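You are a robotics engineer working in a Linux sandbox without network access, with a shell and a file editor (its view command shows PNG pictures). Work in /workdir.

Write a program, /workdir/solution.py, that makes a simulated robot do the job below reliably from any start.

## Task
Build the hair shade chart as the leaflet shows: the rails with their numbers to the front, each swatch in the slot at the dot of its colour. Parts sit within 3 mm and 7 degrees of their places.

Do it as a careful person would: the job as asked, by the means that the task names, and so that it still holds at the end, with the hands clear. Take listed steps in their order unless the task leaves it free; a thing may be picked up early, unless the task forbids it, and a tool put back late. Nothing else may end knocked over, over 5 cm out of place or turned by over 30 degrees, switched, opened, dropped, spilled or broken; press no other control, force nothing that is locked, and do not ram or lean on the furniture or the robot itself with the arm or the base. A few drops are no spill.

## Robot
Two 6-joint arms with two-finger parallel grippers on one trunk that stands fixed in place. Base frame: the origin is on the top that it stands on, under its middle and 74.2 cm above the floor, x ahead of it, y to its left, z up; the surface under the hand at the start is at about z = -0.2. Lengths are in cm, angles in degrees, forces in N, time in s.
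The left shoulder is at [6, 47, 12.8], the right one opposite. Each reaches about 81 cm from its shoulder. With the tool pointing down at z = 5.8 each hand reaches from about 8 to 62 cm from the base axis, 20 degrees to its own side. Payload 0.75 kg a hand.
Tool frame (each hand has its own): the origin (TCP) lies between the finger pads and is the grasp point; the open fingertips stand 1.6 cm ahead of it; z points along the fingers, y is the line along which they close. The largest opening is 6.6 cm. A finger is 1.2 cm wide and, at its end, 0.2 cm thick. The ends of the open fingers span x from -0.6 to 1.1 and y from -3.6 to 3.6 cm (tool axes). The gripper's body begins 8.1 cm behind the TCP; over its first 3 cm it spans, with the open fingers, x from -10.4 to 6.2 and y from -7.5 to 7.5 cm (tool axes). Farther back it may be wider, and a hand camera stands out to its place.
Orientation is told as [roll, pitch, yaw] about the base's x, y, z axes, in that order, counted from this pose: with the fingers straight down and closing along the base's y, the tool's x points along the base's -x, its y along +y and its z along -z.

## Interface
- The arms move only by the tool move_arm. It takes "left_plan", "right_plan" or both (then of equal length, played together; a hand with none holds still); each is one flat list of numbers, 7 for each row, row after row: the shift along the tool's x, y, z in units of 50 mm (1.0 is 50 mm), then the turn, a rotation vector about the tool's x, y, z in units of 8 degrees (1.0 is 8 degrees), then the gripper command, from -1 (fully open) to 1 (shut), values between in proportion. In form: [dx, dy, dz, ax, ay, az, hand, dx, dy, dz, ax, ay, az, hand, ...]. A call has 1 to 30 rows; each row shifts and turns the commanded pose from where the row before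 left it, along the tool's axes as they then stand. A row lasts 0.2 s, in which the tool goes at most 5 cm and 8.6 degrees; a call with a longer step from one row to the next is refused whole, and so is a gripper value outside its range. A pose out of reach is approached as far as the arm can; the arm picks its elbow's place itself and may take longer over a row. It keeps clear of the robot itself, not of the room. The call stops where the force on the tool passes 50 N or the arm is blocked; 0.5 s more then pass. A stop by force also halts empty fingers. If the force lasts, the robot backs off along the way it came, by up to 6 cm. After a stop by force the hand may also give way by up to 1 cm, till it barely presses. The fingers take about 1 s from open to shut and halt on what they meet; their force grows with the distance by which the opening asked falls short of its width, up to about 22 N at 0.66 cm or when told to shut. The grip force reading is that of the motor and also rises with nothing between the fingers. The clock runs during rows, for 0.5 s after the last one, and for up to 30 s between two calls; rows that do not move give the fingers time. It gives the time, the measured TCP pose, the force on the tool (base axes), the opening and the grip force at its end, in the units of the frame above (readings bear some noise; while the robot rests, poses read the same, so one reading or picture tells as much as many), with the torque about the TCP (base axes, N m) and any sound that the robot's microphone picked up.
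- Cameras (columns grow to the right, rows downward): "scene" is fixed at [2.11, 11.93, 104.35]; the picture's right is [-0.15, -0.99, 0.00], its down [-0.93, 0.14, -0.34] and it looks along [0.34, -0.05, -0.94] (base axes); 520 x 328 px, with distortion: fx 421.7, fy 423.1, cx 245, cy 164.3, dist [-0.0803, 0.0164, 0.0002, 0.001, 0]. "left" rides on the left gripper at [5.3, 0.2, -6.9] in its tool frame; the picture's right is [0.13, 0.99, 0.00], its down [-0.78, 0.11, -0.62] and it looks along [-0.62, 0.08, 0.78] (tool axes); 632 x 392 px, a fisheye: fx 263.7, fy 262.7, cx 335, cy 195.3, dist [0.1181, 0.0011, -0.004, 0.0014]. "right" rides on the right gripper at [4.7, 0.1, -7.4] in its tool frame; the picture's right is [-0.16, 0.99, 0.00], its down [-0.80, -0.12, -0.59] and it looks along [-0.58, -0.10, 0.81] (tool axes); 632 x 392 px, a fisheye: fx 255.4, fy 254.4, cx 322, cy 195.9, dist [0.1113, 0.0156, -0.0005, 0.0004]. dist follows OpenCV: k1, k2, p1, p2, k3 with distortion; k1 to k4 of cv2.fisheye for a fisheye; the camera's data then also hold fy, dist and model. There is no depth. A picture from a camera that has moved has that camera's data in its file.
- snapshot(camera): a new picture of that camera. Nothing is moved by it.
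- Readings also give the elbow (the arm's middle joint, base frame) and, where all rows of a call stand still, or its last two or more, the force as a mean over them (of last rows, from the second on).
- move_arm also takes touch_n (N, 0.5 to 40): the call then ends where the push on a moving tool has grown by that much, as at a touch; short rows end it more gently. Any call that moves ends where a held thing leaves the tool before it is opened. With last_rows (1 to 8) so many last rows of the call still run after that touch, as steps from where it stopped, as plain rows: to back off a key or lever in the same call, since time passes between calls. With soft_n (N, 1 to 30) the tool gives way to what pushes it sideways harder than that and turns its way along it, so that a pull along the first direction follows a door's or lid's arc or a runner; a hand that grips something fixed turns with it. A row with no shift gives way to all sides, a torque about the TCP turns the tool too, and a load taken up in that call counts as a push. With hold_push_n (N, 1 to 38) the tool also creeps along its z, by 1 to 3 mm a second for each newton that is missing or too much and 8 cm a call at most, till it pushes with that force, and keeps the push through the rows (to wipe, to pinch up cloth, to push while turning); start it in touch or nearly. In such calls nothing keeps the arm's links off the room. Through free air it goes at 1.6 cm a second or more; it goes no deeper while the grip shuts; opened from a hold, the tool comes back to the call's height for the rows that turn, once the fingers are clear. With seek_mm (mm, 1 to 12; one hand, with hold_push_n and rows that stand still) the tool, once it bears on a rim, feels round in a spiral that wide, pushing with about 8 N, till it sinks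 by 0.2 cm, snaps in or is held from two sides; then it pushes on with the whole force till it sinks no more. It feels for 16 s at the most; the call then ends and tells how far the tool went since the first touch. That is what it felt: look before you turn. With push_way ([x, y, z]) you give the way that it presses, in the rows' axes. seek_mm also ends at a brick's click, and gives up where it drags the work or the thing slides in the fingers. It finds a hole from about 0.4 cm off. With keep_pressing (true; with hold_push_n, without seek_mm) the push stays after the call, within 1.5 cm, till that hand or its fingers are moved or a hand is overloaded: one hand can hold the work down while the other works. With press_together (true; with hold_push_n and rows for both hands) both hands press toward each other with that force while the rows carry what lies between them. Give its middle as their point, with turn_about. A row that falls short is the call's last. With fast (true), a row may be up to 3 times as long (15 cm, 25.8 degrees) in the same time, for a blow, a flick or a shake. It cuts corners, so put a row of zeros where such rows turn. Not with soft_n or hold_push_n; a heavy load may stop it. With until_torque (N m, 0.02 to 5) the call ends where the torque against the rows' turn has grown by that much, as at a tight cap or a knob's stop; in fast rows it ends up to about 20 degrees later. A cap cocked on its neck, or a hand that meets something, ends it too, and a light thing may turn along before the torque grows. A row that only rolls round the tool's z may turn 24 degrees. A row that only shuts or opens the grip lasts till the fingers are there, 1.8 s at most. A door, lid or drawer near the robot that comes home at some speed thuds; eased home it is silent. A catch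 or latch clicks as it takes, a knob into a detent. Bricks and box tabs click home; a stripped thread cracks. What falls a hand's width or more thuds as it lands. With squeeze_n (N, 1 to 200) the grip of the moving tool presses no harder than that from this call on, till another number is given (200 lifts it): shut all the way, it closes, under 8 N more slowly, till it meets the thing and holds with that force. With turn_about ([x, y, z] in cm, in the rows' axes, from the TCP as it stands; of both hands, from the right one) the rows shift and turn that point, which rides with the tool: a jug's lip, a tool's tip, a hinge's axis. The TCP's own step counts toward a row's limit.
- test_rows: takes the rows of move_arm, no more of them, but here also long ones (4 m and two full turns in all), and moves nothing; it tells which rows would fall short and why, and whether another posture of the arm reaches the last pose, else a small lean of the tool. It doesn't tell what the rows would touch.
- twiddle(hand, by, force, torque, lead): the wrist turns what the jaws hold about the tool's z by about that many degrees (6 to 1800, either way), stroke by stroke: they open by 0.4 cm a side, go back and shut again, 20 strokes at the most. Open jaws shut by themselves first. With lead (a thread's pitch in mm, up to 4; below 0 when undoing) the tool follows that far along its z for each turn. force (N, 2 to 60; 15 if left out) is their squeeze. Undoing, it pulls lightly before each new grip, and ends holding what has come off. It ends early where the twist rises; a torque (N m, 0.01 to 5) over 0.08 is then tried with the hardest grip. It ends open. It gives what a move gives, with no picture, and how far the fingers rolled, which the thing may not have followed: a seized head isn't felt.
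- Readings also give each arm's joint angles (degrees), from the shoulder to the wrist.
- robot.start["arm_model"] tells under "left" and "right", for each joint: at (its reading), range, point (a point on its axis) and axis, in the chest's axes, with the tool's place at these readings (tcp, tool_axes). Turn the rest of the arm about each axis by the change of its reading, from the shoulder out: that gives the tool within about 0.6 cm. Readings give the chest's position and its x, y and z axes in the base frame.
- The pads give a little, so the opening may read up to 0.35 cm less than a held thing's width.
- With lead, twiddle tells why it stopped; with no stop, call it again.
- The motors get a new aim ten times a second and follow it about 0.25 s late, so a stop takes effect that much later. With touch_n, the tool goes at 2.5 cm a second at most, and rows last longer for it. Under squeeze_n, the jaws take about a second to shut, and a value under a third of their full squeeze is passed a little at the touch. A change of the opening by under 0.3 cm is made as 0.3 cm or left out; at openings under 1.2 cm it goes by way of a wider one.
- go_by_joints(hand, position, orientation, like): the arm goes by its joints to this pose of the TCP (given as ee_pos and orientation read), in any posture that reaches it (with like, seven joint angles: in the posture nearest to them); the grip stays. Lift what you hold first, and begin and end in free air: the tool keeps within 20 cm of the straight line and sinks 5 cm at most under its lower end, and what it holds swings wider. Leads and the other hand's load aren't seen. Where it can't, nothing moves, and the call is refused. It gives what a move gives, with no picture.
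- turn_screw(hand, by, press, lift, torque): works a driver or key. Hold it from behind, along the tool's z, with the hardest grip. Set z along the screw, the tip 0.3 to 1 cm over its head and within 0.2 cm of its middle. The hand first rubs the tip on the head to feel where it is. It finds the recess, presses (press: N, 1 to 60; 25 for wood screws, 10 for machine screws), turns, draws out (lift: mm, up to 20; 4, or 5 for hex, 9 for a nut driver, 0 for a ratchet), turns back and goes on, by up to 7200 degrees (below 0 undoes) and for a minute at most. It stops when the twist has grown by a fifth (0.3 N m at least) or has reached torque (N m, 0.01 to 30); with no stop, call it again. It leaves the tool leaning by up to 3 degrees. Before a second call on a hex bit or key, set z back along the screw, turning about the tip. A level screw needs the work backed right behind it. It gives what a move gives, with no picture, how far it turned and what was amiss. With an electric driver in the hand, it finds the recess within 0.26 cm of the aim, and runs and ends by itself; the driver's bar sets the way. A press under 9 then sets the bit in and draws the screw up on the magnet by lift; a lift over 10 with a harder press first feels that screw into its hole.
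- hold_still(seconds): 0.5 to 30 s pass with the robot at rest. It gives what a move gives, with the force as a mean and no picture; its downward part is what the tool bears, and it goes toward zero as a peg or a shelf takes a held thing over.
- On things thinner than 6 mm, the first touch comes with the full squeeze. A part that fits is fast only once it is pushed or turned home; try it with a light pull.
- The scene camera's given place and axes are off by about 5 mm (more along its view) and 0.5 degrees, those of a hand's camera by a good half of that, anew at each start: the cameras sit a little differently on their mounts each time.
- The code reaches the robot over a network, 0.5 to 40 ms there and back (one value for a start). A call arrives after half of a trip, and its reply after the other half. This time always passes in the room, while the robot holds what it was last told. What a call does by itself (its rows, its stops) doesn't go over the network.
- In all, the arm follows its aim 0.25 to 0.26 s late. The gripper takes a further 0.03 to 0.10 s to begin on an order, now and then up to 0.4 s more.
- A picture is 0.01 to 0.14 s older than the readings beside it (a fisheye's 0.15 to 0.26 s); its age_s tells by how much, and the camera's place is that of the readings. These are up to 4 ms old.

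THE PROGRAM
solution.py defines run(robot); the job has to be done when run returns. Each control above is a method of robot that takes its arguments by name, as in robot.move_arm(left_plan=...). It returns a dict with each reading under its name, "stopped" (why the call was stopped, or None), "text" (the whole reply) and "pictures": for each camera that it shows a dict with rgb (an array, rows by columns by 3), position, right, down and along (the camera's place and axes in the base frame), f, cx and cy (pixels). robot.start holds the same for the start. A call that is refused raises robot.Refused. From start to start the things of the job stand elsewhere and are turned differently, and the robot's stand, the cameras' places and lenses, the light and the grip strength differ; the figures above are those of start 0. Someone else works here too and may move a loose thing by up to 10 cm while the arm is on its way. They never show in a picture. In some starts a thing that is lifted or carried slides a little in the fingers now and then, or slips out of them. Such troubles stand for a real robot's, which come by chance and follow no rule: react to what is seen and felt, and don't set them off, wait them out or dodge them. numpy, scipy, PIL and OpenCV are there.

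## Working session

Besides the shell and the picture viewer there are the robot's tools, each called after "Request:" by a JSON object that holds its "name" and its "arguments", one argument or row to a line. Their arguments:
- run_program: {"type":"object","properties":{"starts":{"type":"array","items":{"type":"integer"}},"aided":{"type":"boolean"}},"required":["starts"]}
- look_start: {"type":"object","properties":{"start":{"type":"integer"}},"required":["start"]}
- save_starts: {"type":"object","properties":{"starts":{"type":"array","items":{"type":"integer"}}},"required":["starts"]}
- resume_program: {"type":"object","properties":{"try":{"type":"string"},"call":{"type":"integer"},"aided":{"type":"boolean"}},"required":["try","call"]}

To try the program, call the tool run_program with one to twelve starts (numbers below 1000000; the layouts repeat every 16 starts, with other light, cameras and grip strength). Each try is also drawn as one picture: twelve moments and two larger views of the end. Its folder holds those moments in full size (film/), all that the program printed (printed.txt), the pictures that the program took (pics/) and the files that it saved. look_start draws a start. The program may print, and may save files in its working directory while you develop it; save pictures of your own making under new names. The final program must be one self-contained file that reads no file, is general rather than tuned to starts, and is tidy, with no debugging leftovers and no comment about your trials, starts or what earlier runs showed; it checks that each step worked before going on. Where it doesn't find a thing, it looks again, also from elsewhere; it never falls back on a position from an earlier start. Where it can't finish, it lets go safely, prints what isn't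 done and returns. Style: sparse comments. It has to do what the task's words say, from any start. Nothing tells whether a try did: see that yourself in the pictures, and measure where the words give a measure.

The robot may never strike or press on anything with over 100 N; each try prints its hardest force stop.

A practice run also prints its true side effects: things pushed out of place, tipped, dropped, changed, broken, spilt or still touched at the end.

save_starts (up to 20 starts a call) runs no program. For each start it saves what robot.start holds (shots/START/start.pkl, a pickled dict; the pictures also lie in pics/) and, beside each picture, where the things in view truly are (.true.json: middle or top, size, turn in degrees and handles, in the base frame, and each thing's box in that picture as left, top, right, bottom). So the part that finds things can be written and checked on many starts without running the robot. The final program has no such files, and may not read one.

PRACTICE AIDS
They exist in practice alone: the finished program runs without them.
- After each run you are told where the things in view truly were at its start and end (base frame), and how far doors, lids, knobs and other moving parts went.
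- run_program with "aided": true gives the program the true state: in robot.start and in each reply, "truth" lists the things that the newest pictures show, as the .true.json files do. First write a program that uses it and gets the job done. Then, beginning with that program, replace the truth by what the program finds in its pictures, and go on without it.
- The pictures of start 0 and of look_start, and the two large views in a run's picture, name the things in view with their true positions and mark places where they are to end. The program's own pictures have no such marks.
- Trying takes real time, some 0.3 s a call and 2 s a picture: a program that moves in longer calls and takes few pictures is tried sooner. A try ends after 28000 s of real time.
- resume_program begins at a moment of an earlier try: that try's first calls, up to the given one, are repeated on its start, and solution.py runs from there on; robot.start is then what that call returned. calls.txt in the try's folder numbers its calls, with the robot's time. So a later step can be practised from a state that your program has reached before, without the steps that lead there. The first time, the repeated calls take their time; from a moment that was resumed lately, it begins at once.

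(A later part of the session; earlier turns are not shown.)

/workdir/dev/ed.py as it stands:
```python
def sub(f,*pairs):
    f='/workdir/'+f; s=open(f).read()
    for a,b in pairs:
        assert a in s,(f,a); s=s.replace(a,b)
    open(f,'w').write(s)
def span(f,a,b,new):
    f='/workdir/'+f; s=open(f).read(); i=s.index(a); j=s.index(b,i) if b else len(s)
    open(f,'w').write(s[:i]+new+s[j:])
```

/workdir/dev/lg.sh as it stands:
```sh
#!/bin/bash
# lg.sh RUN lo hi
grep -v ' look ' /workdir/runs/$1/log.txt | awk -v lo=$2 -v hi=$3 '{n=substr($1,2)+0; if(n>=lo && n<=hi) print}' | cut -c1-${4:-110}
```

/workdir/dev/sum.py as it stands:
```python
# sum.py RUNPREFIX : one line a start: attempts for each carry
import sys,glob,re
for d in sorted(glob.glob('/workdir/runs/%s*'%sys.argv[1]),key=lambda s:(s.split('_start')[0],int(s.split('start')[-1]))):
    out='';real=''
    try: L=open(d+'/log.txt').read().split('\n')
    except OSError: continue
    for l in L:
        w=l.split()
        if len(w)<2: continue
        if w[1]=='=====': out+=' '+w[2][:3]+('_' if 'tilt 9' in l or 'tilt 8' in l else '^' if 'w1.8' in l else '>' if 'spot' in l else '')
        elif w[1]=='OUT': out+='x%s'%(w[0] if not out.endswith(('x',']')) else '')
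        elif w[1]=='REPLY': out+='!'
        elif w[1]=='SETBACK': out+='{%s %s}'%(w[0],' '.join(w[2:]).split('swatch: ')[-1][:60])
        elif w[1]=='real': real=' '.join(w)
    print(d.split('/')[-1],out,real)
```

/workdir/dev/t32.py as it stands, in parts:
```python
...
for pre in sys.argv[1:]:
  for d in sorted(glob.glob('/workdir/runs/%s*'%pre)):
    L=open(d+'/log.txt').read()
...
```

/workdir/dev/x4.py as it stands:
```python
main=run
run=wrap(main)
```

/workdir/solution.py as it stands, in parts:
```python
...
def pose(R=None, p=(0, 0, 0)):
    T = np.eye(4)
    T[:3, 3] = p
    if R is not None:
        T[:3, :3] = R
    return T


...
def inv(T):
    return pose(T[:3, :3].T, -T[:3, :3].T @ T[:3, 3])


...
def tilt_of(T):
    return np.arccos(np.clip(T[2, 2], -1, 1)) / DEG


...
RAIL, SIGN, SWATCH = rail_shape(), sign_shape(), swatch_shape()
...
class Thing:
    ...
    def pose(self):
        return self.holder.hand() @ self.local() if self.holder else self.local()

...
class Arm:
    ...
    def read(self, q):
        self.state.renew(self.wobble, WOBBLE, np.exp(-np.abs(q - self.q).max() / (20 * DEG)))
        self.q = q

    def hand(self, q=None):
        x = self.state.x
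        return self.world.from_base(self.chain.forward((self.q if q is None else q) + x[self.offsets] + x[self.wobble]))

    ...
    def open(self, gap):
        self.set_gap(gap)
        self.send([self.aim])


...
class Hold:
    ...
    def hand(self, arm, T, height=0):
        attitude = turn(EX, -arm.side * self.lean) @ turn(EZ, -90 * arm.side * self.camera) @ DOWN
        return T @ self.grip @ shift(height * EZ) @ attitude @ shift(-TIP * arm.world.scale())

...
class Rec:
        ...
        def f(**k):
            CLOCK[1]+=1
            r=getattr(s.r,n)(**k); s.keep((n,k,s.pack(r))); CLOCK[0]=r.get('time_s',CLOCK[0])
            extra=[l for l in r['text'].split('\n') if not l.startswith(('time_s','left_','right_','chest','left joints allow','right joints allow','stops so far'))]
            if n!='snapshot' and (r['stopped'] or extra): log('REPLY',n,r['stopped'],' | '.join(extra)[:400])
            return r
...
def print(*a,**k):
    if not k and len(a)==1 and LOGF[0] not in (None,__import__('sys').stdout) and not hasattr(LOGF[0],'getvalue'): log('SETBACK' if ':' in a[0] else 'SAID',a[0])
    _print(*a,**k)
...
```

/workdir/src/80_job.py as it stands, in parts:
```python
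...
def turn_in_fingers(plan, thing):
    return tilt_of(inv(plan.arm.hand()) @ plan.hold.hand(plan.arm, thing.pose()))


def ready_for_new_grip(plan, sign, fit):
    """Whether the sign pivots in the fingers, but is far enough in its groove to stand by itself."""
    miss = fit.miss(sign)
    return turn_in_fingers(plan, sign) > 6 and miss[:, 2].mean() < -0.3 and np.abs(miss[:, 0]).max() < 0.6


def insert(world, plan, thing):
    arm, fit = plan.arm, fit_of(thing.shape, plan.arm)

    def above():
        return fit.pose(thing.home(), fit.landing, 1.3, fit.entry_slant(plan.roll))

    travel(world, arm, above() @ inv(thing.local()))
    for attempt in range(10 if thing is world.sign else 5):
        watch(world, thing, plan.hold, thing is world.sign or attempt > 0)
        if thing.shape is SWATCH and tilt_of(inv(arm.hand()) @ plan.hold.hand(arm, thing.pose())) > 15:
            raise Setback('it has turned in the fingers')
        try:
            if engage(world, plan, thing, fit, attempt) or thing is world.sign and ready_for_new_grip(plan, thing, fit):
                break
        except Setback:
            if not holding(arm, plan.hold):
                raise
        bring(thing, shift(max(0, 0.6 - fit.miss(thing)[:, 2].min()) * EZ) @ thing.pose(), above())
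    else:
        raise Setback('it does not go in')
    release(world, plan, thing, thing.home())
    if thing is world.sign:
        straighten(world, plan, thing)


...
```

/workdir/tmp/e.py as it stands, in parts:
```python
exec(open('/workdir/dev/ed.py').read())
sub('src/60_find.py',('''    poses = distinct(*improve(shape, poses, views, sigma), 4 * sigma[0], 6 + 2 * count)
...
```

Request:
{"name": "run_program", "arguments": {
  "starts": [179,0,4,14,9,5],
  "aided": true
}}

```text
start 179: the program ran to its end; ended at 222 s after 109 calls; force stops 0; side effects: none; picture: runs/037_start179/film.png
truly, at the start (base frame, cm): header sign middle [36.7, 26.9, 5.1], turned 102.0 degrees; natural shade rail middle [31.2, 24.8, 0.9], turned 93.0 degrees; hair swatch middle [37.3, -28.6, 3.4], turned 102.0 degrees; hair swatch middle [30.4, -34.7, 3.4], turned -78.0 degrees; hair swatch middle [35.3, -19.8, 3.4], turned 102.0 degrees; hair swatch middle [28.5, -25.9, 3.4], turned -78.0 degrees; hair swatch middle [39.2, -37.5, 3.4], turned 102.0 degrees; warm shade rail middle [22.9, 23.8, 0.9], turned 102.0 degrees; hair swatch middle [44.7, -36.0, 3.4], turned 108.0 degrees; hair swatch middle [44.1, -22.5, 3.4], turned -78.0 degrees; hair swatch middle [29.4, -30.3, 3.4], turned -78.0 degrees; hair swatch middle [31.4, -39.2, 3.4], turned -78.0 degrees; hair swatch middle [46.1, -31.3, 3.4], turned -79.0 degrees; cool shade rail middle [16.4, 22.4, 0.9], turned -78.0 degrees; hair swatch middle [36.3, -24.2, 3.4], turned 102.0 degrees; hair swatch middle [27.5, -21.5, 3.4], turned -78.0 degrees
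truly, at the end (base frame, cm): header sign middle [39.1, -0.5, 10.0], turned 102.0 degrees; natural shade rail middle [31.2, 24.8, 0.9], turned 93.0 degrees; hair swatch middle [37.3, -28.6, 3.4], turned 102.0 degrees; hair swatch middle [30.4, -34.7, 3.4], turned -78.0 degrees; hair swatch middle [35.3, -19.8, 3.4], turned 102.0 degrees; hair swatch middle [28.5, -25.9, 3.4], turned -78.0 degrees; hair swatch middle [39.2, -37.5, 3.4], turned 102.0 degrees; warm shade rail middle [22.9, 23.8, 0.9], turned 102.0 degrees; hair swatch middle [44.7, -36.0, 3.4], turned 108.0 degrees; hair swatch middle [44.1, -22.5, 3.4], turned -78.0 degrees; hair swatch middle [29.4, -30.3, 3.4], turned -78.0 degrees; hair swatch middle [31.4, -39.2, 3.4], turned -78.0 degrees; hair swatch middle [46.1, -31.3, 3.4], turned -79.0 degrees; cool shade rail middle [16.4, 22.4, 0.9], turned -78.0 degrees; hair swatch middle [36.3, -24.2, 3.4], turned 102.0 degrees; hair swatch middle [27.5, -21.5, 3.4], turned -78.0 degrees
The chart is complete.

start 0: the program ran to its end; ended at 161 s after 79 calls; force stops 0; side effects: none; picture: runs/037_start0/film.png
truly, at the start (base frame, cm): header sign middle [45.9, 39.4, 5.9], turned 96.0 degrees; natural shade rail middle [38.5, 39.6, 1.4], turned 88.0 degrees; hair swatch middle [37.3, -13.0, 4.1], turned 96.0 degrees; hair swatch middle [29.8, -23.3, 4.1], turned -84.0 degrees; hair swatch middle [38.2, -22.5, 4.1], turned 90.0 degrees; hair swatch middle [28.8, -13.8, 4.1], turned -84.0 degrees; hair swatch middle [38.7, -27.2, 4.1], turned -84.0 degrees; warm shade rail middle [29.1, 39.0, 1.4], turned 96.0 degrees; hair swatch middle [45.7, -12.1, 4.1], turned 96.0 degrees; hair swatch middle [45.2, -7.4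, 4.1], turned 96.0 degrees; hair swatch middle [29.3, -18.5, 4.1], turned -84.0 degrees; hair swatch middle [30.3, -28.0, 4.1], turned -84.0 degrees; hair swatch middle [39.7, -16.6, 4.1], turned 94.0 degrees; cool shade rail middle [22.2, 38.4, 1.4], turned -84.0 degrees; hair swatch middle [46.6, -21.6, 4.1], turned 96.0 degrees; hair swatch middle [28.4, -9.0, 4.1], turned -84.0 degrees
truly, at the end (base frame, cm): header sign middle [43.2, 11.4, 11.1], turned 96.0 degrees; natural shade rail middle [38.5, 39.6, 1.4], turned 88.0 degrees; hair swatch middle [37.3, -13.0, 4.1], turned 96.0 degrees; hair swatch middle [29.8, -23.3, 4.1], turned -84.0 degrees; hair swatch middle [38.2, -22.5, 4.1], turned 90.0 degrees; hair swatch middle [28.8, -13.8, 4.1], turned -84.0 degrees; hair swatch middle [38.7, -27.2, 4.1], turned -84.0 degrees; warm shade rail middle [29.1, 39.0, 1.4], turned 96.0 degrees; hair swatch middle [45.7, -12.1, 4.1], turned 96.0 degrees; hair swatch middle [45.2, -7.4, 4.1], turned 96.0 degrees; hair swatch middle [29.3, -18.5, 4.1], turned -84.0 degrees; hair swatch middle [30.3, -28.1, 4.1], turned -84.0 degrees; hair swatch middle [39.7, -16.6, 4.1], turned 94.0 degrees; cool shade rail middle [22.2, 38.3, 1.4], turned -84.0 degrees; hair swatch middle [46.6, -21.6, 4.1], turned 96.0 degrees; hair swatch middle [28.4, -9.0, 4.1], turned -84.0 degrees
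The chart is complete.

start 4: the program ran to its end; ended at 155 s after 70 calls; force stops 0; side effects: none; picture: runs/037_start4/film.png
truly, at the start (base frame, cm): header sign middle [37.0, 28.7, 5.4], turned 99.0 degrees; natural shade rail middle [31.5, 24.8, 1.2], turned -84.0 degrees; hair swatch middle [45.8, -34.7, 3.6], turned 99.0 degrees; hair swatch middle [29.5, -32.8, 3.6], turned -81.0 degrees; hair swatch middle [43.7, -21.5, 3.6], turned 99.0 degrees; hair swatch middle [28.1, -24.0, 3.6], turned -81.0 degrees; hair swatch middle [44.4, -25.9, 3.6], turned 101.0 degrees; warm shade rail middle [25.5, 25.3, 1.2], turned -81.0 degrees; hair swatch middle [35.3, -33.3, 3.6], turned 111.0 degrees; hair swatch middle [38.0, -35.9, 3.6], turned -81.0 degrees; hair swatch middle [28.8, -28.4, 3.6], turned -81.0 degrees; hair swatch middle [30.2, -37.2, 3.6], turned -81.0 degrees; hair swatch middle [35.2, -18.3, 3.6], turned 101.0 degrees; cool shade rail middle [19.0, 24.2, 1.2], turned -81.0 degrees; hair swatch middle [42.2, -30.7, 3.6], turned -75.0 degrees; hair swatch middle [27.4, -19.6, 3.6], turned -81.0 degrees
truly, at the end (base frame, cm): header sign middle [40.1, 0.2, 10.2], turned 99.0 degrees; natural shade rail middle [31.5, 24.8, 1.2], turned -84.0 degrees; hair swatch middle [45.8, -34.7, 3.6], turned 99.0 degrees; hair swatch middle [29.5, -32.8, 3.6], turned -81.0 degrees; hair swatch middle [43.7, -21.5, 3.6], turned 99.0 degrees; hair swatch middle [28.1, -24.0, 3.6], turned -81.0 degrees; hair swatch middle [44.4, -25.9, 3.6], turned 101.0 degrees; warm shade rail middle [25.5, 25.3, 1.2], turned -81.0 degrees; hair swatch middle [35.3, -33.3, 3.6], turned 111.0 degrees; hair swatch middle [38.0, -35.9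, 3.6], turned -81.0 degrees; hair swatch middle [28.8, -28.4, 3.6], turned -81.0 degrees; hair swatch middle [30.2, -37.2, 3.6], turned -81.0 degrees; hair swatch middle [35.2, -18.3, 3.6], turned 101.0 degrees; cool shade rail middle [19.1, 24.2, 1.2], turned -81.0 degrees; hair swatch middle [42.2, -30.8, 3.6], turned -75.0 degrees; hair swatch middle [27.4, -19.6, 3.6], turned -81.0 degrees
The chart is complete.

start 14: the program ran to its end; ended at 140 s after 64 calls; force stops 0; side effects: none; picture: runs/037_start14/film.png
truly, at the start (base frame, cm): header sign middle [51.9, 29.8, 5.5], turned 83.0 degrees; natural shade rail middle [45.4, 30.2, 1.2], turned -90.0 degrees; hair swatch middle [42.1, -24.5, 3.7], turned 83.0 degrees; hair swatch middle [25.4, -27.2, 3.7], turned -97.0 degrees; hair swatch middle [40.5, -15.4, 3.7], turned 90.0 degrees; hair swatch middle [26.5, -18.0, 3.7], turned -97.0 degrees; hair swatch middle [38.8, -33.3, 3.7], turned 96.0 degrees; warm shade rail middle [37.7, 30.6, 1.2], turned -97.0 degrees; hair swatch middle [34.0, -23.6, 3.7], turned -100.0 degrees; hair swatch middle [34.5, -19.0, 3.7], turned 80.0 degrees; hair swatch middle [25.9, -22.6, 3.7], turned -97.0 degrees; hair swatch middle [24.9, -31.7, 3.7], turned -97.0 degrees; hair swatch middle [35.1, -14.4, 3.7], turned 83.0 degrees; cool shade rail middle [31.0, 32.3, 1.2], turned -97.0 degrees; hair swatch middle [30.9, -32.6, 3.7], turned -98.0 degrees; hair swatch middle [27.0, -13.5, 3.7], turned -97.0 degrees
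truly, at the end (base frame, cm): header sign middle [45.1, 2.7, 10.4], turned 83.0 degrees; natural shade rail middle [45.4, 30.2, 1.2], turned -90.0 degrees; hair swatch middle [42.1, -24.5, 3.7], turned 83.0 degrees; hair swatch middle [25.4, -27.2, 3.7], turned -97.0 degrees; hair swatch middle [40.5, -15.4, 3.7], turned 90.0 degrees; hair swatch middle [26.5, -18.0, 3.7], turned -97.0 degrees; hair swatch middle [38.8, -33.3, 3.7], turned 96.0 degrees; warm shade rail middle [37.7, 30.6, 1.2], turned -97.0 degrees; hair swatch middle [34.0, -23.6, 3.7], turned -100.0 degrees; hair swatch middle [34.5, -19.0, 3.7], turned 80.0 degrees; hair swatch middle [25.9, -22.6, 3.7], turned -97.0 degrees; hair swatch middle [24.9, -31.7, 3.7], turned -97.0 degrees; hair swatch middle [35.1, -14.4, 3.7], turned 83.0 degrees; cool shade rail middle [31.0, 32.3, 1.2], turned -97.0 degrees; hair swatch middle [30.9, -32.6, 3.7], turned -98.0 degrees; hair swatch middle [27.0, -13.5, 3.7], turned -97.0 degrees
The chart is complete.

start 9: the program ran to its end; ended at 170 s after 87 calls; force stops 0; side effects: none; picture: runs/037_start9/film.png
truly, at the start (base frame, cm): header sign middle [48.7, 26.1, 5.6], turned 76.0 degrees; natural shade rail middle [34.8, 31.0, 1.2], turned 72.0 degrees; hair swatch middle [23.5, -25.3, 3.8], turned 76.0 degrees; hair swatch middle [14.3, -27.8, 3.8], turned -104.0 degrees; hair swatch middle [25.8, -16.3, 3.8], turned -104.0 degrees; hair swatch middle [16.6, -18.8, 3.8], turned -104.0 degrees; hair swatch middle [29.2, -36.4, 3.8], turned -102.0 degrees; warm shade rail middle [41.1, 28.1, 1.2], turned 76.0 degrees; hair swatch middle [31.5, -27.4, 3.8], turned -108.0 degrees; hair swatch middle [30.4, -31.9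, 3.8], turned 76.0 degrees; hair swatch middle [15.5, -23.3, 3.8], turned -104.0 degrees; hair swatch middle [13.2, -32.4, 3.8], turned -104.0 degrees; hair swatch middle [21.2, -34.4, 3.8], turned -104.0 degrees; cool shade rail middle [27.9, 31.4, 1.2], turned -104.0 degrees; hair swatch middle [32.7, -22.9, 3.8], turned -102.0 degrees; hair swatch middle [17.8, -14.2, 3.8], turned -104.0 degrees
truly, at the end (base frame, cm): header sign middle [38.2, -0.4, 10.7], turned 76.0 degrees; natural shade rail middle [34.8, 31.0, 1.2], turned 72.0 degrees; hair swatch middle [23.5, -25.3, 3.8], turned 76.0 degrees; hair swatch middle [14.3, -27.8, 3.8], turned -104.0 degrees; hair swatch middle [25.8, -16.3, 3.8], turned -104.0 degrees; hair swatch middle [16.6, -18.8, 3.8], turned -104.0 degrees; hair swatch middle [29.2, -36.4, 3.8], turned -102.0 degrees; warm shade rail middle [41.1, 28.1, 1.2], turned 76.0 degrees; hair swatch middle [31.5, -27.4, 3.8], turned -108.0 degrees; hair swatch middle [30.4, -31.9, 3.8], turned 76.0 degrees; hair swatch middle [15.5, -23.3, 3.8], turned -104.0 degrees; hair swatch middle [13.2, -32.4, 3.8], turned -104.0 degrees; hair swatch middle [21.2, -34.4, 3.8], turned -104.0 degrees; cool shade rail middle [27.9, 31.4, 1.2], turned -104.0 degrees; hair swatch middle [32.7, -22.9, 3.8], turned -102.0 degrees; hair swatch middle [17.8, -14.2, 3.8], turned -104.0 degrees
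The chart is complete.

start 5: the program ran to its end; ended at 136 s after 62 calls; force stops 0; side effects: none; picture: runs/037_start5/film.png
truly, at the start (base frame, cm): header sign middle [49.8, 32.1, 5.6], turned 85.0 degrees; natural shade rail middle [41.8, 31.1, 1.1], turned -93.0 degrees; hair swatch middle [40.0, -33.9, 3.8], turned -95.0 degrees; hair swatch middle [23.7, -27.6, 3.8], turned -95.0 degrees; hair swatch middle [33.4, -14.2, 3.8], turned -93.0 degrees; hair swatch middle [24.6, -18.1, 3.8], turned -95.0 degrees; hair swatch middle [41.4, -19.7, 3.8], turned 85.0 degrees; warm shade rail middle [35.0, 33.5, 1.1], turned -95.0 degrees; hair swatch middle [40.9, -24.4, 3.8], turned -95.0 degrees; hair swatch middle [38.2, -27.2, 3.8], turned -103.0 degrees; hair swatch middle [24.1, -22.8, 3.8], turned -95.0 degrees; hair swatch middle [23.2, -32.3, 3.8], turned -95.0 degrees; hair swatch middle [32.1, -28.4, 3.8], turned -101.0 degrees; cool shade rail middle [28.1, 34.2, 1.1], turned -95.0 degrees; hair swatch middle [33.0, -18.9, 3.8], turned -95.0 degrees; hair swatch middle [25.0, -13.4, 3.8], turned -95.0 degrees
truly, at the end (base frame, cm): header sign middle [43.4, 3.9, 10.8], turned 85.0 degrees; natural shade rail middle [41.8, 31.1, 1.1], turned -93.0 degrees; hair swatch middle [40.0, -33.9, 3.8], turned -95.0 degrees; hair swatch middle [23.7, -27.6, 3.8], turned -95.0 degrees; hair swatch middle [33.4, -14.2, 3.8], turned -93.0 degrees; hair swatch middle [24.6, -18.1, 3.8], turned -95.0 degrees; hair swatch middle [41.4, -19.7, 3.8], turned 85.0 degrees; warm shade rail middle [35.0, 33.5, 1.1], turned -95.0 degrees; hair swatch middle [40.9, -24.4, 3.8], turned -95.0 degrees; hair swatch middle [38.2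, -27.2, 3.8], turned -103.0 degrees; hair swatch middle [24.1, -22.8, 3.8], turned -95.0 degrees; hair swatch middle [23.2, -32.3, 3.8], turned -95.0 degrees; hair swatch middle [32.1, -28.4, 3.8], turned -101.0 degrees; cool shade rail middle [28.1, 34.2, 1.1], turned -95.0 degrees; hair swatch middle [33.0, -18.9, 3.8], turned -95.0 degrees; hair swatch middle [25.0, -13.4, 3.8], turned -95.0 degrees
The chart is complete.
```

```bash
cd /workdir && python3 dev/sum.py 037; for s in 179 0 9; do echo "-- $s"; bash dev/lg.sh 037_start$s 30 120 120 | grep -v ' go \| air ' ; done
```

```text
037_start0  hea [79] real 223 cpu 20 mb 446
037_start4  hea [70] real 221 cpu 21 mb 476
037_start5  hea [62] real 174 cpu 18 mb 409
037_start9  hea [87] real 218 cpu 22 mb 461
037_start14  hea [64] real 178 cpu 21 mb 416
037_start179  heax[65] heax[88] [109] real 316 cpu 26 mb 476
-- 179
[31] ===== header sign left c0.8 [0.0, 0.0, 10.4] w0.5 sp2.0 lean 25 cam 1 roll 0 
[43] watch 0.36 0.83 [ 0.01 -0.03 -0.00  1.85  0.16 -0.01]
[46] watch 0.36 0.89 [ 0.01 -0.15 -0.41 -0.30 -0.47 -0.05]
[52]   push [-0.20 -0.11 -1.08] [-0.08 -0.16  0.35] [4.2, -5.7, 1.8] [0.05, 0.02, 0.05]
[54] watch 0.36 0.72 [ 0.03  0.10 -0.38  0.46 -1.05 -0.26]
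[55]   push [-0.24 -0.26 -1.06] [-0.10 -0.31  0.29] [4.2, -5.1, 2.2] [0.01, 0.04, 0.04]
[57] watch 0.36 0.87 [ 0.03 -0.17 -0.36  4.89 -2.45 -0.12]
[59]   push [-0.14 -0.12 -1.09] [-0.14 -0.18  0.33] [4.7, -5.2, 1.8] [0.01, 0.06, 0.03]
[61] watch 0.36 0.85 [ 0.04 -0.11 -0.38  7.80 -3.52 -0.10]
[63]   push [-0.17 -0.10 -0.47] [-0.13 -0.10 -0.79] [3.0, -3.4, 2.5] [0.0, -0.08, -0.01]
[65] watch 0.36 0.91 [ 0.03 -0.21 -0.60 14.45 -4.63  0.23]
[65] OUT
[69] placed header AWAY 0.58 [ 0.10  1.33  0.95  5.22 -0.55 -0.53] alt 0.79 [ 0.10  1.33  0.95] st [ 0.04  0.05  0.04]
[69] ===== header sign left c0.8 [0.0, 0.0, 7.2] w0.5 sp2.0 lean 25 cam 1 roll 0 
[78] watch 0.38 0.83 [ 0.00 -0.01  0.00  0.09  0.11 -0.02]
[81] watch 0.38 0.76 [ 0.01 -0.21  0.06  0.63  0.27 -0.25]
[86]   push [ 0.25 -0.41  0.07] [ 0.16 -0.45  1.22] [3.5, -5.8, 2.1] [-0.2, -0.01, -0.02]
[88] watch 0.38 0.78 [-0.01 -0.34  0.01 -0.21  0.26 -0.18]
[88] OUT
[91] watch 0.38 0.77 [ 0.01 -0.41 -0.10 -0.83 -0.25 -0.10]
[97]   push [-0.06 -0.25 -0.67] [-0.02 -0.30  0.65] [4.2, -4.1, 0.6] [0.04, 0.01, 0.0]
[99] watch 0.38 0.82 [ 0.00 -0.33 -0.14 -1.14 -0.39  0.01]
[100]   push [-0.00 -0.12 -1.50] [-0.00 -0.12 -1.49] [3.7, -2.6, -0.1] [-0.03, -0.03, 0.01]
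[102] watch 0.38 0.73 [ 0.01 -0.38 -0.03 -0.47 -0.17 -0.29]
[102] IN
[106] placed header HOME 0.78 [ 0.15  0.16 -0.02 -0.52 -0.60 -0.36] alt 0.52 [ 0.83  0.78  1.61] st [ 0.04  0.04  0.06]
[109] SAID The chart is complete.
[109] real 316 cpu 26 mb 476
-- 0
[31] ===== header sign left c-0.2 [0.0, 0.0, 10.5] w0.5 sp2.0 lean 10 cam 1 roll 0 
[43] watch 0.44 0.88 [-0.01  0.04  0.17  0.15 -0.62  0.11]
[46] watch 0.44 0.81 [-0.00  0.29  0.17 -0.27 -1.59 -0.16]
[52]   push [ 0.35  0.15 -0.81] [ 0.31  0.09  0.69] [5.4, -3.3, 1.1] [0.09, 0.05, -0.02]
[54] watch 0.44 0.90 [ 0.01  0.25  0.13 -0.23  0.15 -0.46]
[55]   push [ 0.16  0.07 -0.87] [ 0.18  0.01  0.59] [5.2, -4.0, 0.1] [0.03, -0.01, 0.04]
[57] watch 0.44 0.83 [ 0.01  0.25  0.12  0.27  0.58 -0.54]
[58]   push [ 0.08 -0.08 -0.81] [ 0.07 -0.13  0.61] [5.4, -4.3, 0.8] [0.05, -0.01, 0.05]
[60] watch 0.44 0.83 [ 0.01  0.24  0.10  1.78  0.76 -0.53]
[62]   push [-0.03  0.20 -1.51] [ 0.06  0.20 -1.44] [4.4, -5.0, -1.0] [0.02, 0.0, -0.05]
[64] watch 0.44 0.85 [ 0.01  0.23  0.10  1.74 -0.07 -0.52]
[64] IN
[68] placed header HOME 0.61 [ 0.05 -0.06 -0.03 -0.12 -3.08 -0.06] alt 0.80 [-0.92 -0.49  0.01] st [ 0.03  0.00  0.05]
[76] placed header HOME 0.84 [-0.02 -0.06 -0.04  0.06  0.60 -0.17] alt 0.55 [-0.21 -0.14  1.83] st [ 0.03  0.01  0.05]
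[79] SAID The chart is complete.
[79] real 223 cpu 20 mb 446
-- 9
[31] ===== header sign left c0.8 [0.0, 0.0, 10.4] w0.5 sp2.0 lean 25 cam 1 roll 0 
[43] watch 0.40 0.88 [-0.00  0.00  0.12  0.17 -0.71 -0.17]
[46] watch 0.40 0.91 [ 0.01 -0.25  0.09  0.51 -2.30 -0.05]
[52]   push [ 0.30  0.17 -0.86] [ 0.23  0.12  0.58] [6.5, -6.6, 1.9] [0.06, -0.02, 0.0]
[54] watch 0.40 0.86 [ 0.02  0.08 -0.08 -1.60 -1.90 -0.41]
[55]   push [ 0.15  0.20 -1.52] [ 0.18  0.20 -1.44] [4.5, -4.3, 0.5] [-0.01, -0.11, -0.07]
[57] watch 0.40 0.77 [ 0.02 -0.04 -0.01 -0.84 -1.66 -0.78]
[57] IN
[61] placed header HOME 0.58 [-0.01 -0.09 -0.00 -0.03  3.35 -0.13] alt 0.66 [ 1.60 -0.62  0.04] st [ 0.02  0.03  0.09]
[69] placed header HOME 0.54 [-0.02 -0.10  0.00  0.00  3.35 -0.12] alt 0.68 [ 1.48  0.26  0.03] st [ 0.02  0.04  0.09]
[77] placed header HOME 0.46 [ 0.00 -0.12 -0.00 -0.07  3.22 -0.14] alt 0.73 [ 1.04  0.27 -0.02] st [ 0.02  0.04  0.08]
[85] placed header HOME 0.84 [-0.02 -0.14 -0.02 -0.15  0.18 -0.06] alt 0.59 [-0.74 -0.08 -0.01] st [ 0.03  0.04  0.08]
[87] SAID The chart is complete.
[87] real 218 cpu 22 mb 461
```

```bash
cd /workdir && python3 - <<'E'
exec(open('dev/ed.py').read())
sub('src/80_job.py',("""        if thing.shape is SWATCH and tilt_of(inv(arm.hand()) @ plan.hold.hand(arm, thing.pose())) > 15:
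""","""        if thing.shape is SWATCH and turn_in_fingers(plan, thing) > 15:
"""),("ready_for_new_grip","needs_new_grip"))
E
export OMP_NUM_THREADS=1; python3 dev/lint.py; python3 dev/smoke.py dev/x4.py 008_start1 | tail -1; cat src/*.py > solution.py && python3 -c "
import ast,sys
src=open('solution.py').read(); ast.parse(src); print(len(src.splitlines()), max(len(l) for l in src.splitlines()))
import solution; print(solution.run)"; md5sum solution.py; cp -r src old/src_038; rm -rf __pycache__; sed -n '/^def turn_in_fingers/,/^def let_go/p' solution.py
```

```text
unused def __lt__
unused global set()
unused attr set()
The chart is complete.
1781 120
<function run at 0x7f837abb8ae0>
3ffa1007885f7cf81666069522350a56  solution.py
def turn_in_fingers(plan, thing):
    return tilt_of(inv(plan.arm.hand()) @ plan.hold.hand(plan.arm, thing.pose()))


def needs_new_grip(plan, sign, fit):
    """Whether the sign pivots in the fingers, but is far enough in its groove to stand by itself."""
    miss = fit.miss(sign)
    return turn_in_fingers(plan, sign) > 6 and miss[:, 2].mean() < -0.3 and np.abs(miss[:, 0]).max() < 0.6


def insert(world, plan, thing):
    arm, fit = plan.arm, fit_of(thing.shape, plan.arm)

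    def above():
        return fit.pose(thing.home(), fit.landing, 1.3, fit.entry_slant(plan.roll))

    travel(world, arm, above() @ inv(thing.local()))
    for attempt in range(10 if thing is world.sign else 5):
        watch(world, thing, plan.hold, thing is world.sign or attempt > 0)
        if thing.shape is SWATCH and turn_in_fingers(plan, thing) > 15:
            raise Setback('it has turned in the fingers')
        try:
            if engage(world, plan, thing, fit, attempt) or thing is world.sign and needs_new_grip(plan, thing, fit):
                break
        except Setback:
            if not holding(arm, plan.hold):
                raise
        bring(thing, shift(max(0, 0.6 - fit.miss(thing)[:, 2].min()) * EZ) @ thing.pose(), above())
    else:
        raise Setback('it does not go in')
    release(world, plan, thing, thing.home())
    if thing is world.sign:
        straighten(world, plan, thing)


def let_go(world, plan, thing, source):
```

Request:
{"name": "run_program", "arguments": {
  "starts": [182,183,184,185,186,187,190,192]
}}

```text
start 182: the program ran to its end; ended at 1074 s after 513 calls; force stops 0; side effects: none; picture: runs/038_start182/film.png
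truly, at the start (base frame, cm): header sign middle [46.6, 30.5, 5.4], turned 88.0 degrees; natural shade rail middle [39.1, 29.1, 1.2], turned -84.0 degrees; hair swatch middle [31.2, -31.7, 3.7], turned -115.0 degrees; hair swatch middle [25.5, -28.3, 3.7], turned -92.0 degrees; hair swatch middle [39.6, -18.0, 3.7], turned 107.0 degrees; hair swatch middle [25.7, -19.2, 3.7], turned -92.0 degrees; hair swatch middle [43.8, -27.9, 3.7], turned -106.0 degrees; warm shade rail middle [32.3, 30.9, 1.2], turned -92.0 degrees; hair swatch middle [38.6, -33.1, 3.7], turned 114.0 degrees; hair swatch middle [33.7, -24.0, 3.7], turned -92.0 degrees; hair swatch middle [25.6, -23.8, 3.7], turned -92.0 degrees; hair swatch middle [25.3, -32.9, 3.7], turned -92.0 degrees; hair swatch middle [33.6, -28.6, 3.7], turned -93.0 degrees; cool shade rail middle [25.6, 31.1, 1.2], turned -92.0 degrees; hair swatch middle [42.0, -15.1, 3.7], turned -94.0 degrees; hair swatch middle [25.8, -14.6, 3.7], turned -92.0 degrees
truly, at the end (base frame, cm): header sign middle [42.1, 3.0, 10.4], turned 88.0 degrees; natural shade rail middle [29.3, 3.3, 2.5], turned -92.0 degrees; hair swatch middle [29.9, 11.7, 5.5], turned -91.0 degrees; hair swatch middle [29.8, 7.5, 5.5], turned -91.0 degrees; hair swatch middle [29.7, 3.3, 5.5], turned 88.0 degrees; hair swatch middle [29.6, -0.9, 5.5], turned -92.0 degrees; hair swatch middle [29.4, -5.1, 5.5], turned -92.0 degrees; warm shade rail middle [34.1, 3.2, 4.4], turned -92.0 degrees; hair swatch middle [34.7, 11.5, 7.4], turned 89.0 degrees; hair swatch middle [34.6, 7.3, 7.4], turned -91.0 degrees; hair swatch middle [34.5, 3.2, 7.4], turned -92.0 degrees; hair swatch middle [34.4, -1.0, 7.4], turned -92.0 degrees; hair swatch middle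 [34.3, -5.2, 7.4], turned -91.0 degrees; cool shade rail middle [38.8, 3.0, 6.3], turned -92.0 degrees; hair swatch middle [39.4, 11.4, 9.3], turned -92.0 degrees; hair swatch middle [39.3, 7.2, 9.3], turned -92.0 degrees
The chart is complete.

start 183: the program ran to its end; ended at 1056 s after 498 calls; force stops 0; side effects: none; picture: runs/038_start183/film.png
truly, at the start (base frame, cm): header sign middle [41.9, 24.8, 5.2], turned 95.0 degrees; natural shade rail middle [35.5, 23.5, 1.0], turned -84.0 degrees; hair swatch middle [42.7, -24.6, 3.5], turned 95.0 degrees; hair swatch middle [27.6, -34.8, 3.5], turned -85.0 degrees; hair swatch middle [42.3, -20.1, 3.5], turned 95.0 degrees; hair swatch middle [26.9, -25.9, 3.5], turned -85.0 degrees; hair swatch middle [46.1, -37.6, 3.5], turned 81.0 degrees; warm shade rail middle [27.5, 24.8, 1.0], turned -84.0 degrees; hair swatch middle [40.9, -28.1, 3.5], turned 95.0 degrees; hair swatch middle [35.9, -38.6, 3.5], turned -85.0 degrees; hair swatch middle [27.3, -30.4, 3.5], turned -85.0 degrees; hair swatch middle [28.0, -39.3, 3.5], turned -85.0 degrees; hair swatch middle [35.2, -29.7, 3.5], turned 88.0 degrees; cool shade rail middle [21.4, 23.1, 1.0], turned -85.0 degrees; hair swatch middle [34.4, -20.8, 3.5], turned -91.0 degrees; hair swatch middle [26.5, -21.4, 3.5], turned -85.0 degrees
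truly, at the end (base frame, cm): header sign middle [40.7, -2.4, 10.0], turned 95.0 degrees; natural shade rail middle [28.0, -3.5, 2.3], turned -85.0 degrees; hair swatch middle [27.7, 4.8, 5.2], turned 94.0 degrees; hair swatch middle [28.0, 0.7, 5.2], turned -85.0 degrees; hair swatch middle [28.4, -3.4, 5.2], turned 95.0 degrees; hair swatch middle [28.7, -7.5, 5.2], turned -85.0 degrees; hair swatch middle [29.1, -11.6, 5.2], turned -85.0 degrees; warm shade rail middle [32.7, -3.1, 4.2], turned -85.0 degrees; hair swatch middle [32.4, 5.1, 7.1], turned 95.0 degrees; hair swatch middle [32.7, 1.0, 7.1], turned -85.0 degrees; hair swatch middle [33.1, -3.0, 7.1], turned -85.0 degrees; hair swatch middle [33.4, -7.1, 7.1], turned -85.0 degrees; hair swatch middle [33.8, -11.2, 7.1], turned 95.0 degrees; cool shade rail middle [37.3, -2.7, 6.0], turned -85.0 degrees; hair swatch middle [37.0, 5.5, 9.0], turned -85.0 degrees; hair swatch middle [37.4, 1.4, 9.0], turned -85.0 degrees
white swatch: it slipped from the fingers
The chart is complete.

start 184: the program ran to its end; ended at 1048 s after 471 calls; force stops 0; side effects: none; picture: runs/038_start184/film.png
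truly, at the start (base frame, cm): header sign middle [47.5, 28.2, 5.4], turned 84.0 degrees; natural shade rail middle [32.7, 29.8, 0.9], turned 84.0 degrees; hair swatch middle [28.6, -16.6, 3.6], turned -105.0 degrees; hair swatch middle [20.8, -31.0, 3.6], turned -96.0 degrees; hair swatch middle [29.6, -27.1, 3.6], turned 89.0 degrees; hair swatch middle [21.8, -21.5, 3.6], turned -96.0 degrees; hair swatch middle [27.0, -30.6, 3.6], turned -85.0 degrees; warm shade rail middle [39.5, 30.0, 0.9], turned 90.0 degrees; hair swatch middle [37.5, -32.7, 3.6], turned -96.0 degrees; hair swatch middle [28.6, -36.6, 3.6], turned -96.0 degrees; hair swatch middle [21.3, -26.2, 3.6], turned -96.0 degrees; hair swatch middle [20.3, -35.7, 3.6], turned -96.0 degrees; hair swatch middle [35.9, -27.0, 3.6], turned 76.0 degrees; cool shade rail middle [25.9, 30.5, 0.9], turned -96.0 degrees; hair swatch middle [37.0, -37.5, 3.6], turned -93.0 degrees; hair swatch middle [22.3, -16.8, 3.6], turned -96.0 degrees
truly, at the end (base frame, cm): header sign middle [41.0, 0.0, 10.5], turned 84.0 degrees; natural shade rail middle [27.4, 1.5, 2.3], turned -96.0 degrees; hair swatch middle [28.7, 10.1, 5.4], turned -95.0 degrees; hair swatch middle [28.3, 5.8, 5.4], turned -96.0 degrees; hair swatch middle [27.8, 1.5, 5.4], turned 84.0 degrees; hair swatch middle [27.3, -2.9, 5.4], turned -95.0 degrees; hair swatch middle [26.9, -7.2, 5.4], turned -96.0 degrees; warm shade rail middle [32.3, 1.0, 4.3], turned -96.0 degrees; hair swatch middle [33.6, 9.6, 7.4], turned -96.0 degrees; hair swatch middle [33.1, 5.2, 7.4], turned -96.0 degrees; hair swatch middle [32.7, 0.9, 7.4], turned -96.0 degrees; hair swatch middle [32.2, -3.4, 7.4], turned -96.0 degrees; hair swatch middle [31.8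, -7.7, 7.4], turned 84.0 degrees; cool shade rail middle [37.3, 0.5, 6.3], turned -96.0 degrees; hair swatch middle [38.7, 9.1, 9.4], turned -96.0 degrees; hair swatch middle [38.2, 4.8, 9.4], turned -96.0 degrees
The chart is complete.

start 185: the program ran to its end; ended at 1107 s after 482 calls; force stops 0; side effects: none; picture: runs/038_start185/film.png
truly, at the start (base frame, cm): header sign middle [48.7, 26.1, 5.6], turned 76.0 degrees; natural shade rail middle [34.8, 31.0, 1.2], turned 72.0 degrees; hair swatch middle [23.5, -25.3, 3.8], turned 76.0 degrees; hair swatch middle [14.3, -27.8, 3.8], turned -104.0 degrees; hair swatch middle [25.8, -16.3, 3.8], turned -104.0 degrees; hair swatch middle [16.6, -18.8, 3.8], turned -104.0 degrees; hair swatch middle [29.2, -36.4, 3.8], turned -99.0 degrees; warm shade rail middle [41.1, 28.1, 1.2], turned 76.0 degrees; hair swatch middle [31.5, -27.4, 3.8], turned -108.0 degrees; hair swatch middle [30.4, -31.9, 3.8], turned 76.0 degrees; hair swatch middle [15.5, -23.3, 3.8], turned -104.0 degrees; hair swatch middle [13.2, -32.4, 3.8], turned -104.0 degrees; hair swatch middle [21.2, -34.4, 3.8], turned -104.0 degrees; cool shade rail middle [27.9, 31.4, 1.2], turned -104.0 degrees; hair swatch middle [32.7, -22.9, 3.8], turned -98.0 degrees; hair swatch middle [17.8, -14.2, 3.8], turned -104.0 degrees
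truly, at the end (base frame, cm): header sign middle [38.2, -0.4, 10.7], turned 76.0 degrees; natural shade rail middle [25.4, 2.9, 2.6], turned -104.0 degrees; hair swatch middle [27.8, 11.1, 5.6], turned 76.0 degrees; hair swatch middle [26.8, 7.0, 5.6], turned -104.0 degrees; hair swatch middle [25.8, 2.8, 5.6], turned -105.0 degrees; hair swatch middle [24.7, -1.4, 5.6], turned -105.0 degrees; hair swatch middle [23.7, -5.5, 5.6], turned -104.0 degrees; warm shade rail middle [30.0, 1.7, 4.5], turned -104.0 degrees; hair swatch middle [32.5, 9.9, 7.6], turned -104.0 degrees; hair swatch middle [31.5, 5.8, 7.6], turned 76.0 degrees; hair swatch middle [30.4, 1.6, 7.6], turned -104.0 degrees; hair swatch middle [29.3, -2.5, 7.6], turned -104.0 degrees; hair swatch middle [28.3, -6.7, 7.6], turned -104.0 degrees; cool shade rail middle [34.8, 0.5, 6.5], turned -104.0 degrees; hair swatch middle [37.3, 8.7, 9.5], turned -104.0 degrees; hair swatch middle [36.3, 4.6, 9.5], turned -104.0 degrees
The chart is complete.

start 186: the program ran to its end; ended at 1070 s after 491 calls; force stops 0; side effects: none; picture: runs/038_start186/film.png
truly, at the start (base frame, cm): header sign middle [48.3, 29.6, 5.2], turned 80.0 degrees; natural shade rail middle [41.0, 29.2, 0.8], turned 73.0 degrees; hair swatch middle [35.1, -24.9, 3.4], turned 74.0 degrees; hair swatch middle [18.0, -26.6, 3.4], turned -100.0 degrees; hair swatch middle [27.8, -18.9, 3.4], turned 85.0 degrees; hair swatch middle [19.6, -17.4, 3.4], turned -100.0 degrees; hair swatch middle [35.9, -20.3, 3.4], turned -107.0 degrees; warm shade rail middle [34.7, 33.2, 0.8], turned 83.0 degrees; hair swatch middle [36.7, -15.7, 3.4], turned 80.0 degrees; hair swatch middle [33.4, -34.1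, 3.4], turned 80.0 degrees; hair swatch middle [18.8, -22.0, 3.4], turned -100.0 degrees; hair swatch middle [17.2, -31.2, 3.4], turned -100.0 degrees; hair swatch middle [26.1, -28.0, 3.4], turned -100.0 degrees; cool shade rail middle [27.2, 33.4, 0.8], turned -100.0 degrees; hair swatch middle [34.3, -29.5, 3.4], turned -100.0 degrees; hair swatch middle [20.5, -12.8, 3.4], turned -100.0 degrees
truly, at the end (base frame, cm): header sign middle [39.5, 2.5, 10.2], turned 80.0 degrees; natural shade rail middle [26.7, 4.7, 2.2], turned -100.0 degrees; hair swatch middle [28.5, 13.1, 5.2], turned 80.0 degrees; hair swatch middle [27.8, 8.9, 5.2], turned -100.0 degrees; hair swatch middle [27.1, 4.6, 5.2], turned 80.0 degrees; hair swatch middle [26.4, 0.4, 5.2], turned -100.0 degrees; hair swatch middle [25.6, -3.8, 5.2], turned -100.0 degrees; warm shade rail middle [31.5, 3.9, 4.1], turned -100.0 degrees; hair swatch middle [33.3, 12.3, 7.2], turned 80.0 degrees; hair swatch middle [32.6, 8.1, 7.2], turned 80.0 degrees; hair swatch middle [31.9, 3.9, 7.2], turned -100.0 degrees; hair swatch middle [31.1, -0.4, 7.2], turned -100.0 degrees; hair swatch middle [30.4, -4.5, 7.2], turned -100.0 degrees; cool shade rail middle [36.2, 3.1, 6.0], turned -100.0 degrees; hair swatch middle [38.1, 11.4, 9.1], turned -100.0 degrees; hair swatch middle [37.4, 7.2, 9.1], turned -100.0 degrees
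The chart is complete.

start 187: the program ran to its end; ended at 1077 s after 492 calls; force stops 0; side effects: none; picture: runs/038_start187/film.png
truly, at the start (base frame, cm): header sign middle [50.4, 25.8, 6.1], turned 81.0 degrees; natural shade rail middle [36.3, 28.5, 1.6], turned 78.0 degrees; hair swatch middle [27.1, -27.6, 4.2], turned 81.0 degrees; hair swatch middle [20.5, -31.3, 4.2], turned -99.0 degrees; hair swatch middle [28.0, -37.3, 4.2], turned 80.0 degrees; hair swatch middle [22.1, -22.0, 4.2], turned -99.0 degrees; hair swatch middle [28.0, -22.2, 4.2], turned 77.0 degrees; warm shade rail middle [42.5, 26.1, 1.6], turned 72.0 degrees; hair swatch middle [38.5, -24.7, 4.2], turned -106.0 degrees; hair swatch middle [37.1, -19.6, 4.2], turned 88.0 degrees; hair swatch middle [21.3, -26.6, 4.2], turned -99.0 degrees; hair swatch middle [19.8, -35.9, 4.2], turned -99.0 degrees; hair swatch middle [31.1, -18.7, 4.2], turned -94.0 degrees; cool shade rail middle [29.1, 29.3, 1.6], turned -99.0 degrees; hair swatch middle [33.7, -38.8, 4.2], turned 88.0 degrees; hair swatch middle [22.9, -17.4, 4.2], turned -99.0 degrees
truly, at the end (base frame, cm): header sign middle [42.2, -1.7, 11.2], turned 81.0 degrees; natural shade rail middle [29.0, 0.5, 3.0], turned -99.0 degrees; hair swatch middle [30.8, 8.9, 6.1], turned 81.0 degrees; hair swatch middle [30.0, 4.7, 6.1], turned -99.0 degrees; hair swatch middle [29.3, 0.4, 6.1], turned 81.0 degrees; hair swatch middle [28.7, -3.9, 6.1], turned -99.0 degrees; hair swatch middle [28.0, -8.1, 6.1], turned 81.0 degrees; warm shade rail middle [33.8, -0.3, 5.0], turned -99.0 degrees; hair swatch middle [35.6, 8.1, 8.1], turned -99.0 degrees; hair swatch middle [34.9, 3.9, 8.1], turned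 80.0 degrees; hair swatch middle [34.2, -0.4, 8.1], turned -99.0 degrees; hair swatch middle [33.5, -4.7, 8.1], turned -99.0 degrees; hair swatch middle [32.8, -8.9, 8.1], turned -99.0 degrees; cool shade rail middle [38.6, -1.1, 6.9], turned -99.0 degrees; hair swatch middle [40.5, 7.4, 10.0], turned 81.0 degrees; hair swatch middle [39.8, 3.1, 10.0], turned -99.0 degrees
The chart is complete.

start 190: the program ran to its end; ended at 1067 s after 488 calls; force stops 0; side effects: none; picture: runs/038_start190/film.png
truly, at the start (base frame, cm): header sign middle [51.9, 29.8, 5.5], turned 83.0 degrees; natural shade rail middle [45.4, 30.2, 1.2], turned -90.0 degrees; hair swatch middle [42.1, -24.5, 3.7], turned 83.0 degrees; hair swatch middle [25.4, -27.2, 3.7], turned -97.0 degrees; hair swatch middle [40.5, -15.4, 3.7], turned 90.0 degrees; hair swatch middle [26.5, -18.0, 3.7], turned -97.0 degrees; hair swatch middle [38.8, -33.3, 3.7], turned 96.0 degrees; warm shade rail middle [37.7, 30.6, 1.2], turned -97.0 degrees; hair swatch middle [34.0, -23.6, 3.7], turned -100.0 degrees; hair swatch middle [34.5, -19.0, 3.7], turned 80.0 degrees; hair swatch middle [25.9, -22.6, 3.7], turned -97.0 degrees; hair swatch middle [24.9, -31.7, 3.7], turned -97.0 degrees; hair swatch middle [35.1, -14.4, 3.7], turned 83.0 degrees; cool shade rail middle [31.0, 32.3, 1.2], turned -97.0 degrees; hair swatch middle [30.9, -32.7, 3.7], turned -99.0 degrees; hair swatch middle [27.0, -13.5, 3.7], turned -97.0 degrees
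truly, at the end (base frame, cm): header sign middle [45.1, 2.7, 10.4], turned 83.0 degrees; natural shade rail middle [32.2, 4.2, 2.5], turned -97.0 degrees; hair swatch middle [33.5, 12.5, 5.5], turned 84.0 degrees; hair swatch middle [33.0, 8.3, 5.5], turned -97.0 degrees; hair swatch middle [32.6, 4.1, 5.5], turned 84.0 degrees; hair swatch middle [32.1, -0.1, 5.5], turned -96.0 degrees; hair swatch middle [31.6, -4.2, 5.5], turned 84.0 degrees; warm shade rail middle [36.9, 3.6, 4.4], turned -97.0 degrees; hair swatch middle [38.3, 11.9, 7.4], turned -97.0 degrees; hair swatch middle [37.8, 7.7, 7.4], turned 83.0 degrees; hair swatch middle [37.3, 3.6, 7.4], turned -97.0 degrees; hair swatch middle [36.8, -0.6, 7.4], turned -97.0 degrees; hair swatch middle [36.3, -4.8, 7.4], turned 83.0 degrees; cool shade rail middle [41.7, 3.1, 6.3], turned -97.0 degrees; hair swatch middle [43.1, 11.4, 9.3], turned -97.0 degrees; hair swatch middle [42.6, 7.1, 9.3], turned -97.0 degrees
The chart is complete.

start 192: the program ran to its end; ended at 1308 s after 580 calls; force stops 0; side effects: none; picture: runs/038_start192/film.png
truly, at the start (base frame, cm): header sign middle [45.9, 39.4, 5.9], turned 96.0 degrees; natural shade rail middle [38.5, 39.6, 1.4], turned 88.0 degrees; hair swatch middle [37.3, -13.0, 4.1], turned 96.0 degrees; hair swatch middle [29.8, -23.3, 4.1], turned -84.0 degrees; hair swatch middle [38.2, -22.5, 4.1], turned 89.0 degrees; hair swatch middle [28.8, -13.8, 4.1], turned -84.0 degrees; hair swatch middle [38.7, -27.2, 4.1], turned -84.0 degrees; warm shade rail middle [29.1, 39.0, 1.4], turned 96.0 degrees; hair swatch middle [45.7, -12.1, 4.1], turned 96.0 degrees; hair swatch middle [45.2, -7.4, 4.1], turned 96.0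 degrees; hair swatch middle [29.3, -18.5, 4.1], turned -84.0 degrees; hair swatch middle [30.3, -28.0, 4.1], turned -84.0 degrees; hair swatch middle [39.7, -16.6, 4.1], turned 94.0 degrees; cool shade rail middle [22.2, 38.4, 1.4], turned -84.0 degrees; hair swatch middle [46.6, -21.6, 4.1], turned 96.0 degrees; hair swatch middle [28.4, -9.0, 4.1], turned -84.0 degrees
truly, at the end (base frame, cm): header sign middle [43.1, 11.3, 11.1], turned 96.0 degrees; natural shade rail middle [29.6, 10.1, 2.8], turned -84.0 degrees; hair swatch middle [29.2, 18.8, 6.0], turned 96.0 degrees; hair swatch middle [29.6, 14.5, 6.0], turned -84.0 degrees; hair swatch middle [30.0, 10.1, 6.0], turned 96.0 degrees; hair swatch middle [30.5, 5.8, 6.0], turned -84.0 degrees; hair swatch middle [30.9, 1.4, 6.0], turned -84.0 degrees; warm shade rail middle [34.6, 10.6, 4.8], turned -84.0 degrees; hair swatch middle [34.1, 19.3, 8.0], turned 96.0 degrees; hair swatch middle [34.6, 15.0, 8.0], turned 96.0 degrees; hair swatch middle [35.1, 10.6, 8.0], turned -84.0 degrees; hair swatch middle [35.5, 6.3, 8.0], turned -84.0 degrees; hair swatch middle [35.9, 1.9, 8.0], turned 96.0 degrees; cool shade rail middle [39.5, 11.0, 6.8], turned -84.0 degrees; hair swatch middle [39.1, 19.8, 10.0], turned 96.0 degrees; hair swatch middle [39.5, 15.4, 10.0], turned -84.0 degrees
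The chart is complete.
```

```bash
cd /workdir && md5sum solution.py runs/038_start182/solution.py && cat > dev/ends.py <<'E'
# ends.py RUNPREFIX : the last close view of the chart from each try
import sys,glob,cv2,numpy as np
ims=[]
for d in sorted(glob.glob('/workdir/runs/%s*'%sys.argv[1])):
    fs=sorted(glob.glob(d+'/pics/*_%s.png'%sys.argv[2]),key=lambda f:int(f.split('/')[-1].split('_')[0]))
    im=cv2.imread(fs[int(sys.argv[3])])[::-1,::-1]; print(d,len(fs),fs[-1].split('/')[-1],im.shape)
    im=cv2.resize(im,(632,392)); cv2.putText(im,d.split('start')[-1],(5,25),0,.8,(0,255,255),2); ims.append(im)
while len(ims)%2: ims.append(ims[0]*0)
cv2.imwrite('/workdir/tmp/ends.png',np.vstack([np.hstack(ims[i:i+2]) for i in range(0,len(ims),2)]))
E
python3 dev/ends.py 038 right -2
```

```text
3ffa1007885f7cf81666069522350a56  solution.py
3ffa1007885f7cf81666069522350a56  runs/038_start182/solution.py
/workdir/runs/038_start182 112 567_right.png (392, 632, 3)
/workdir/runs/038_start183 124 551_right.png (392, 632, 3)
/workdir/runs/038_start184 111 523_right.png (392, 632, 3)
/workdir/runs/038_start185 114 534_right.png (392, 632, 3)
/workdir/runs/038_start186 108 542_right.png (392, 632, 3)
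/workdir/runs/038_start187 113 544_right.png (392, 632, 3)
/workdir/runs/038_start190 113 539_right.png (392, 632, 3)
/workdir/runs/038_start192 113 634_right.png (392, 632, 3)
```

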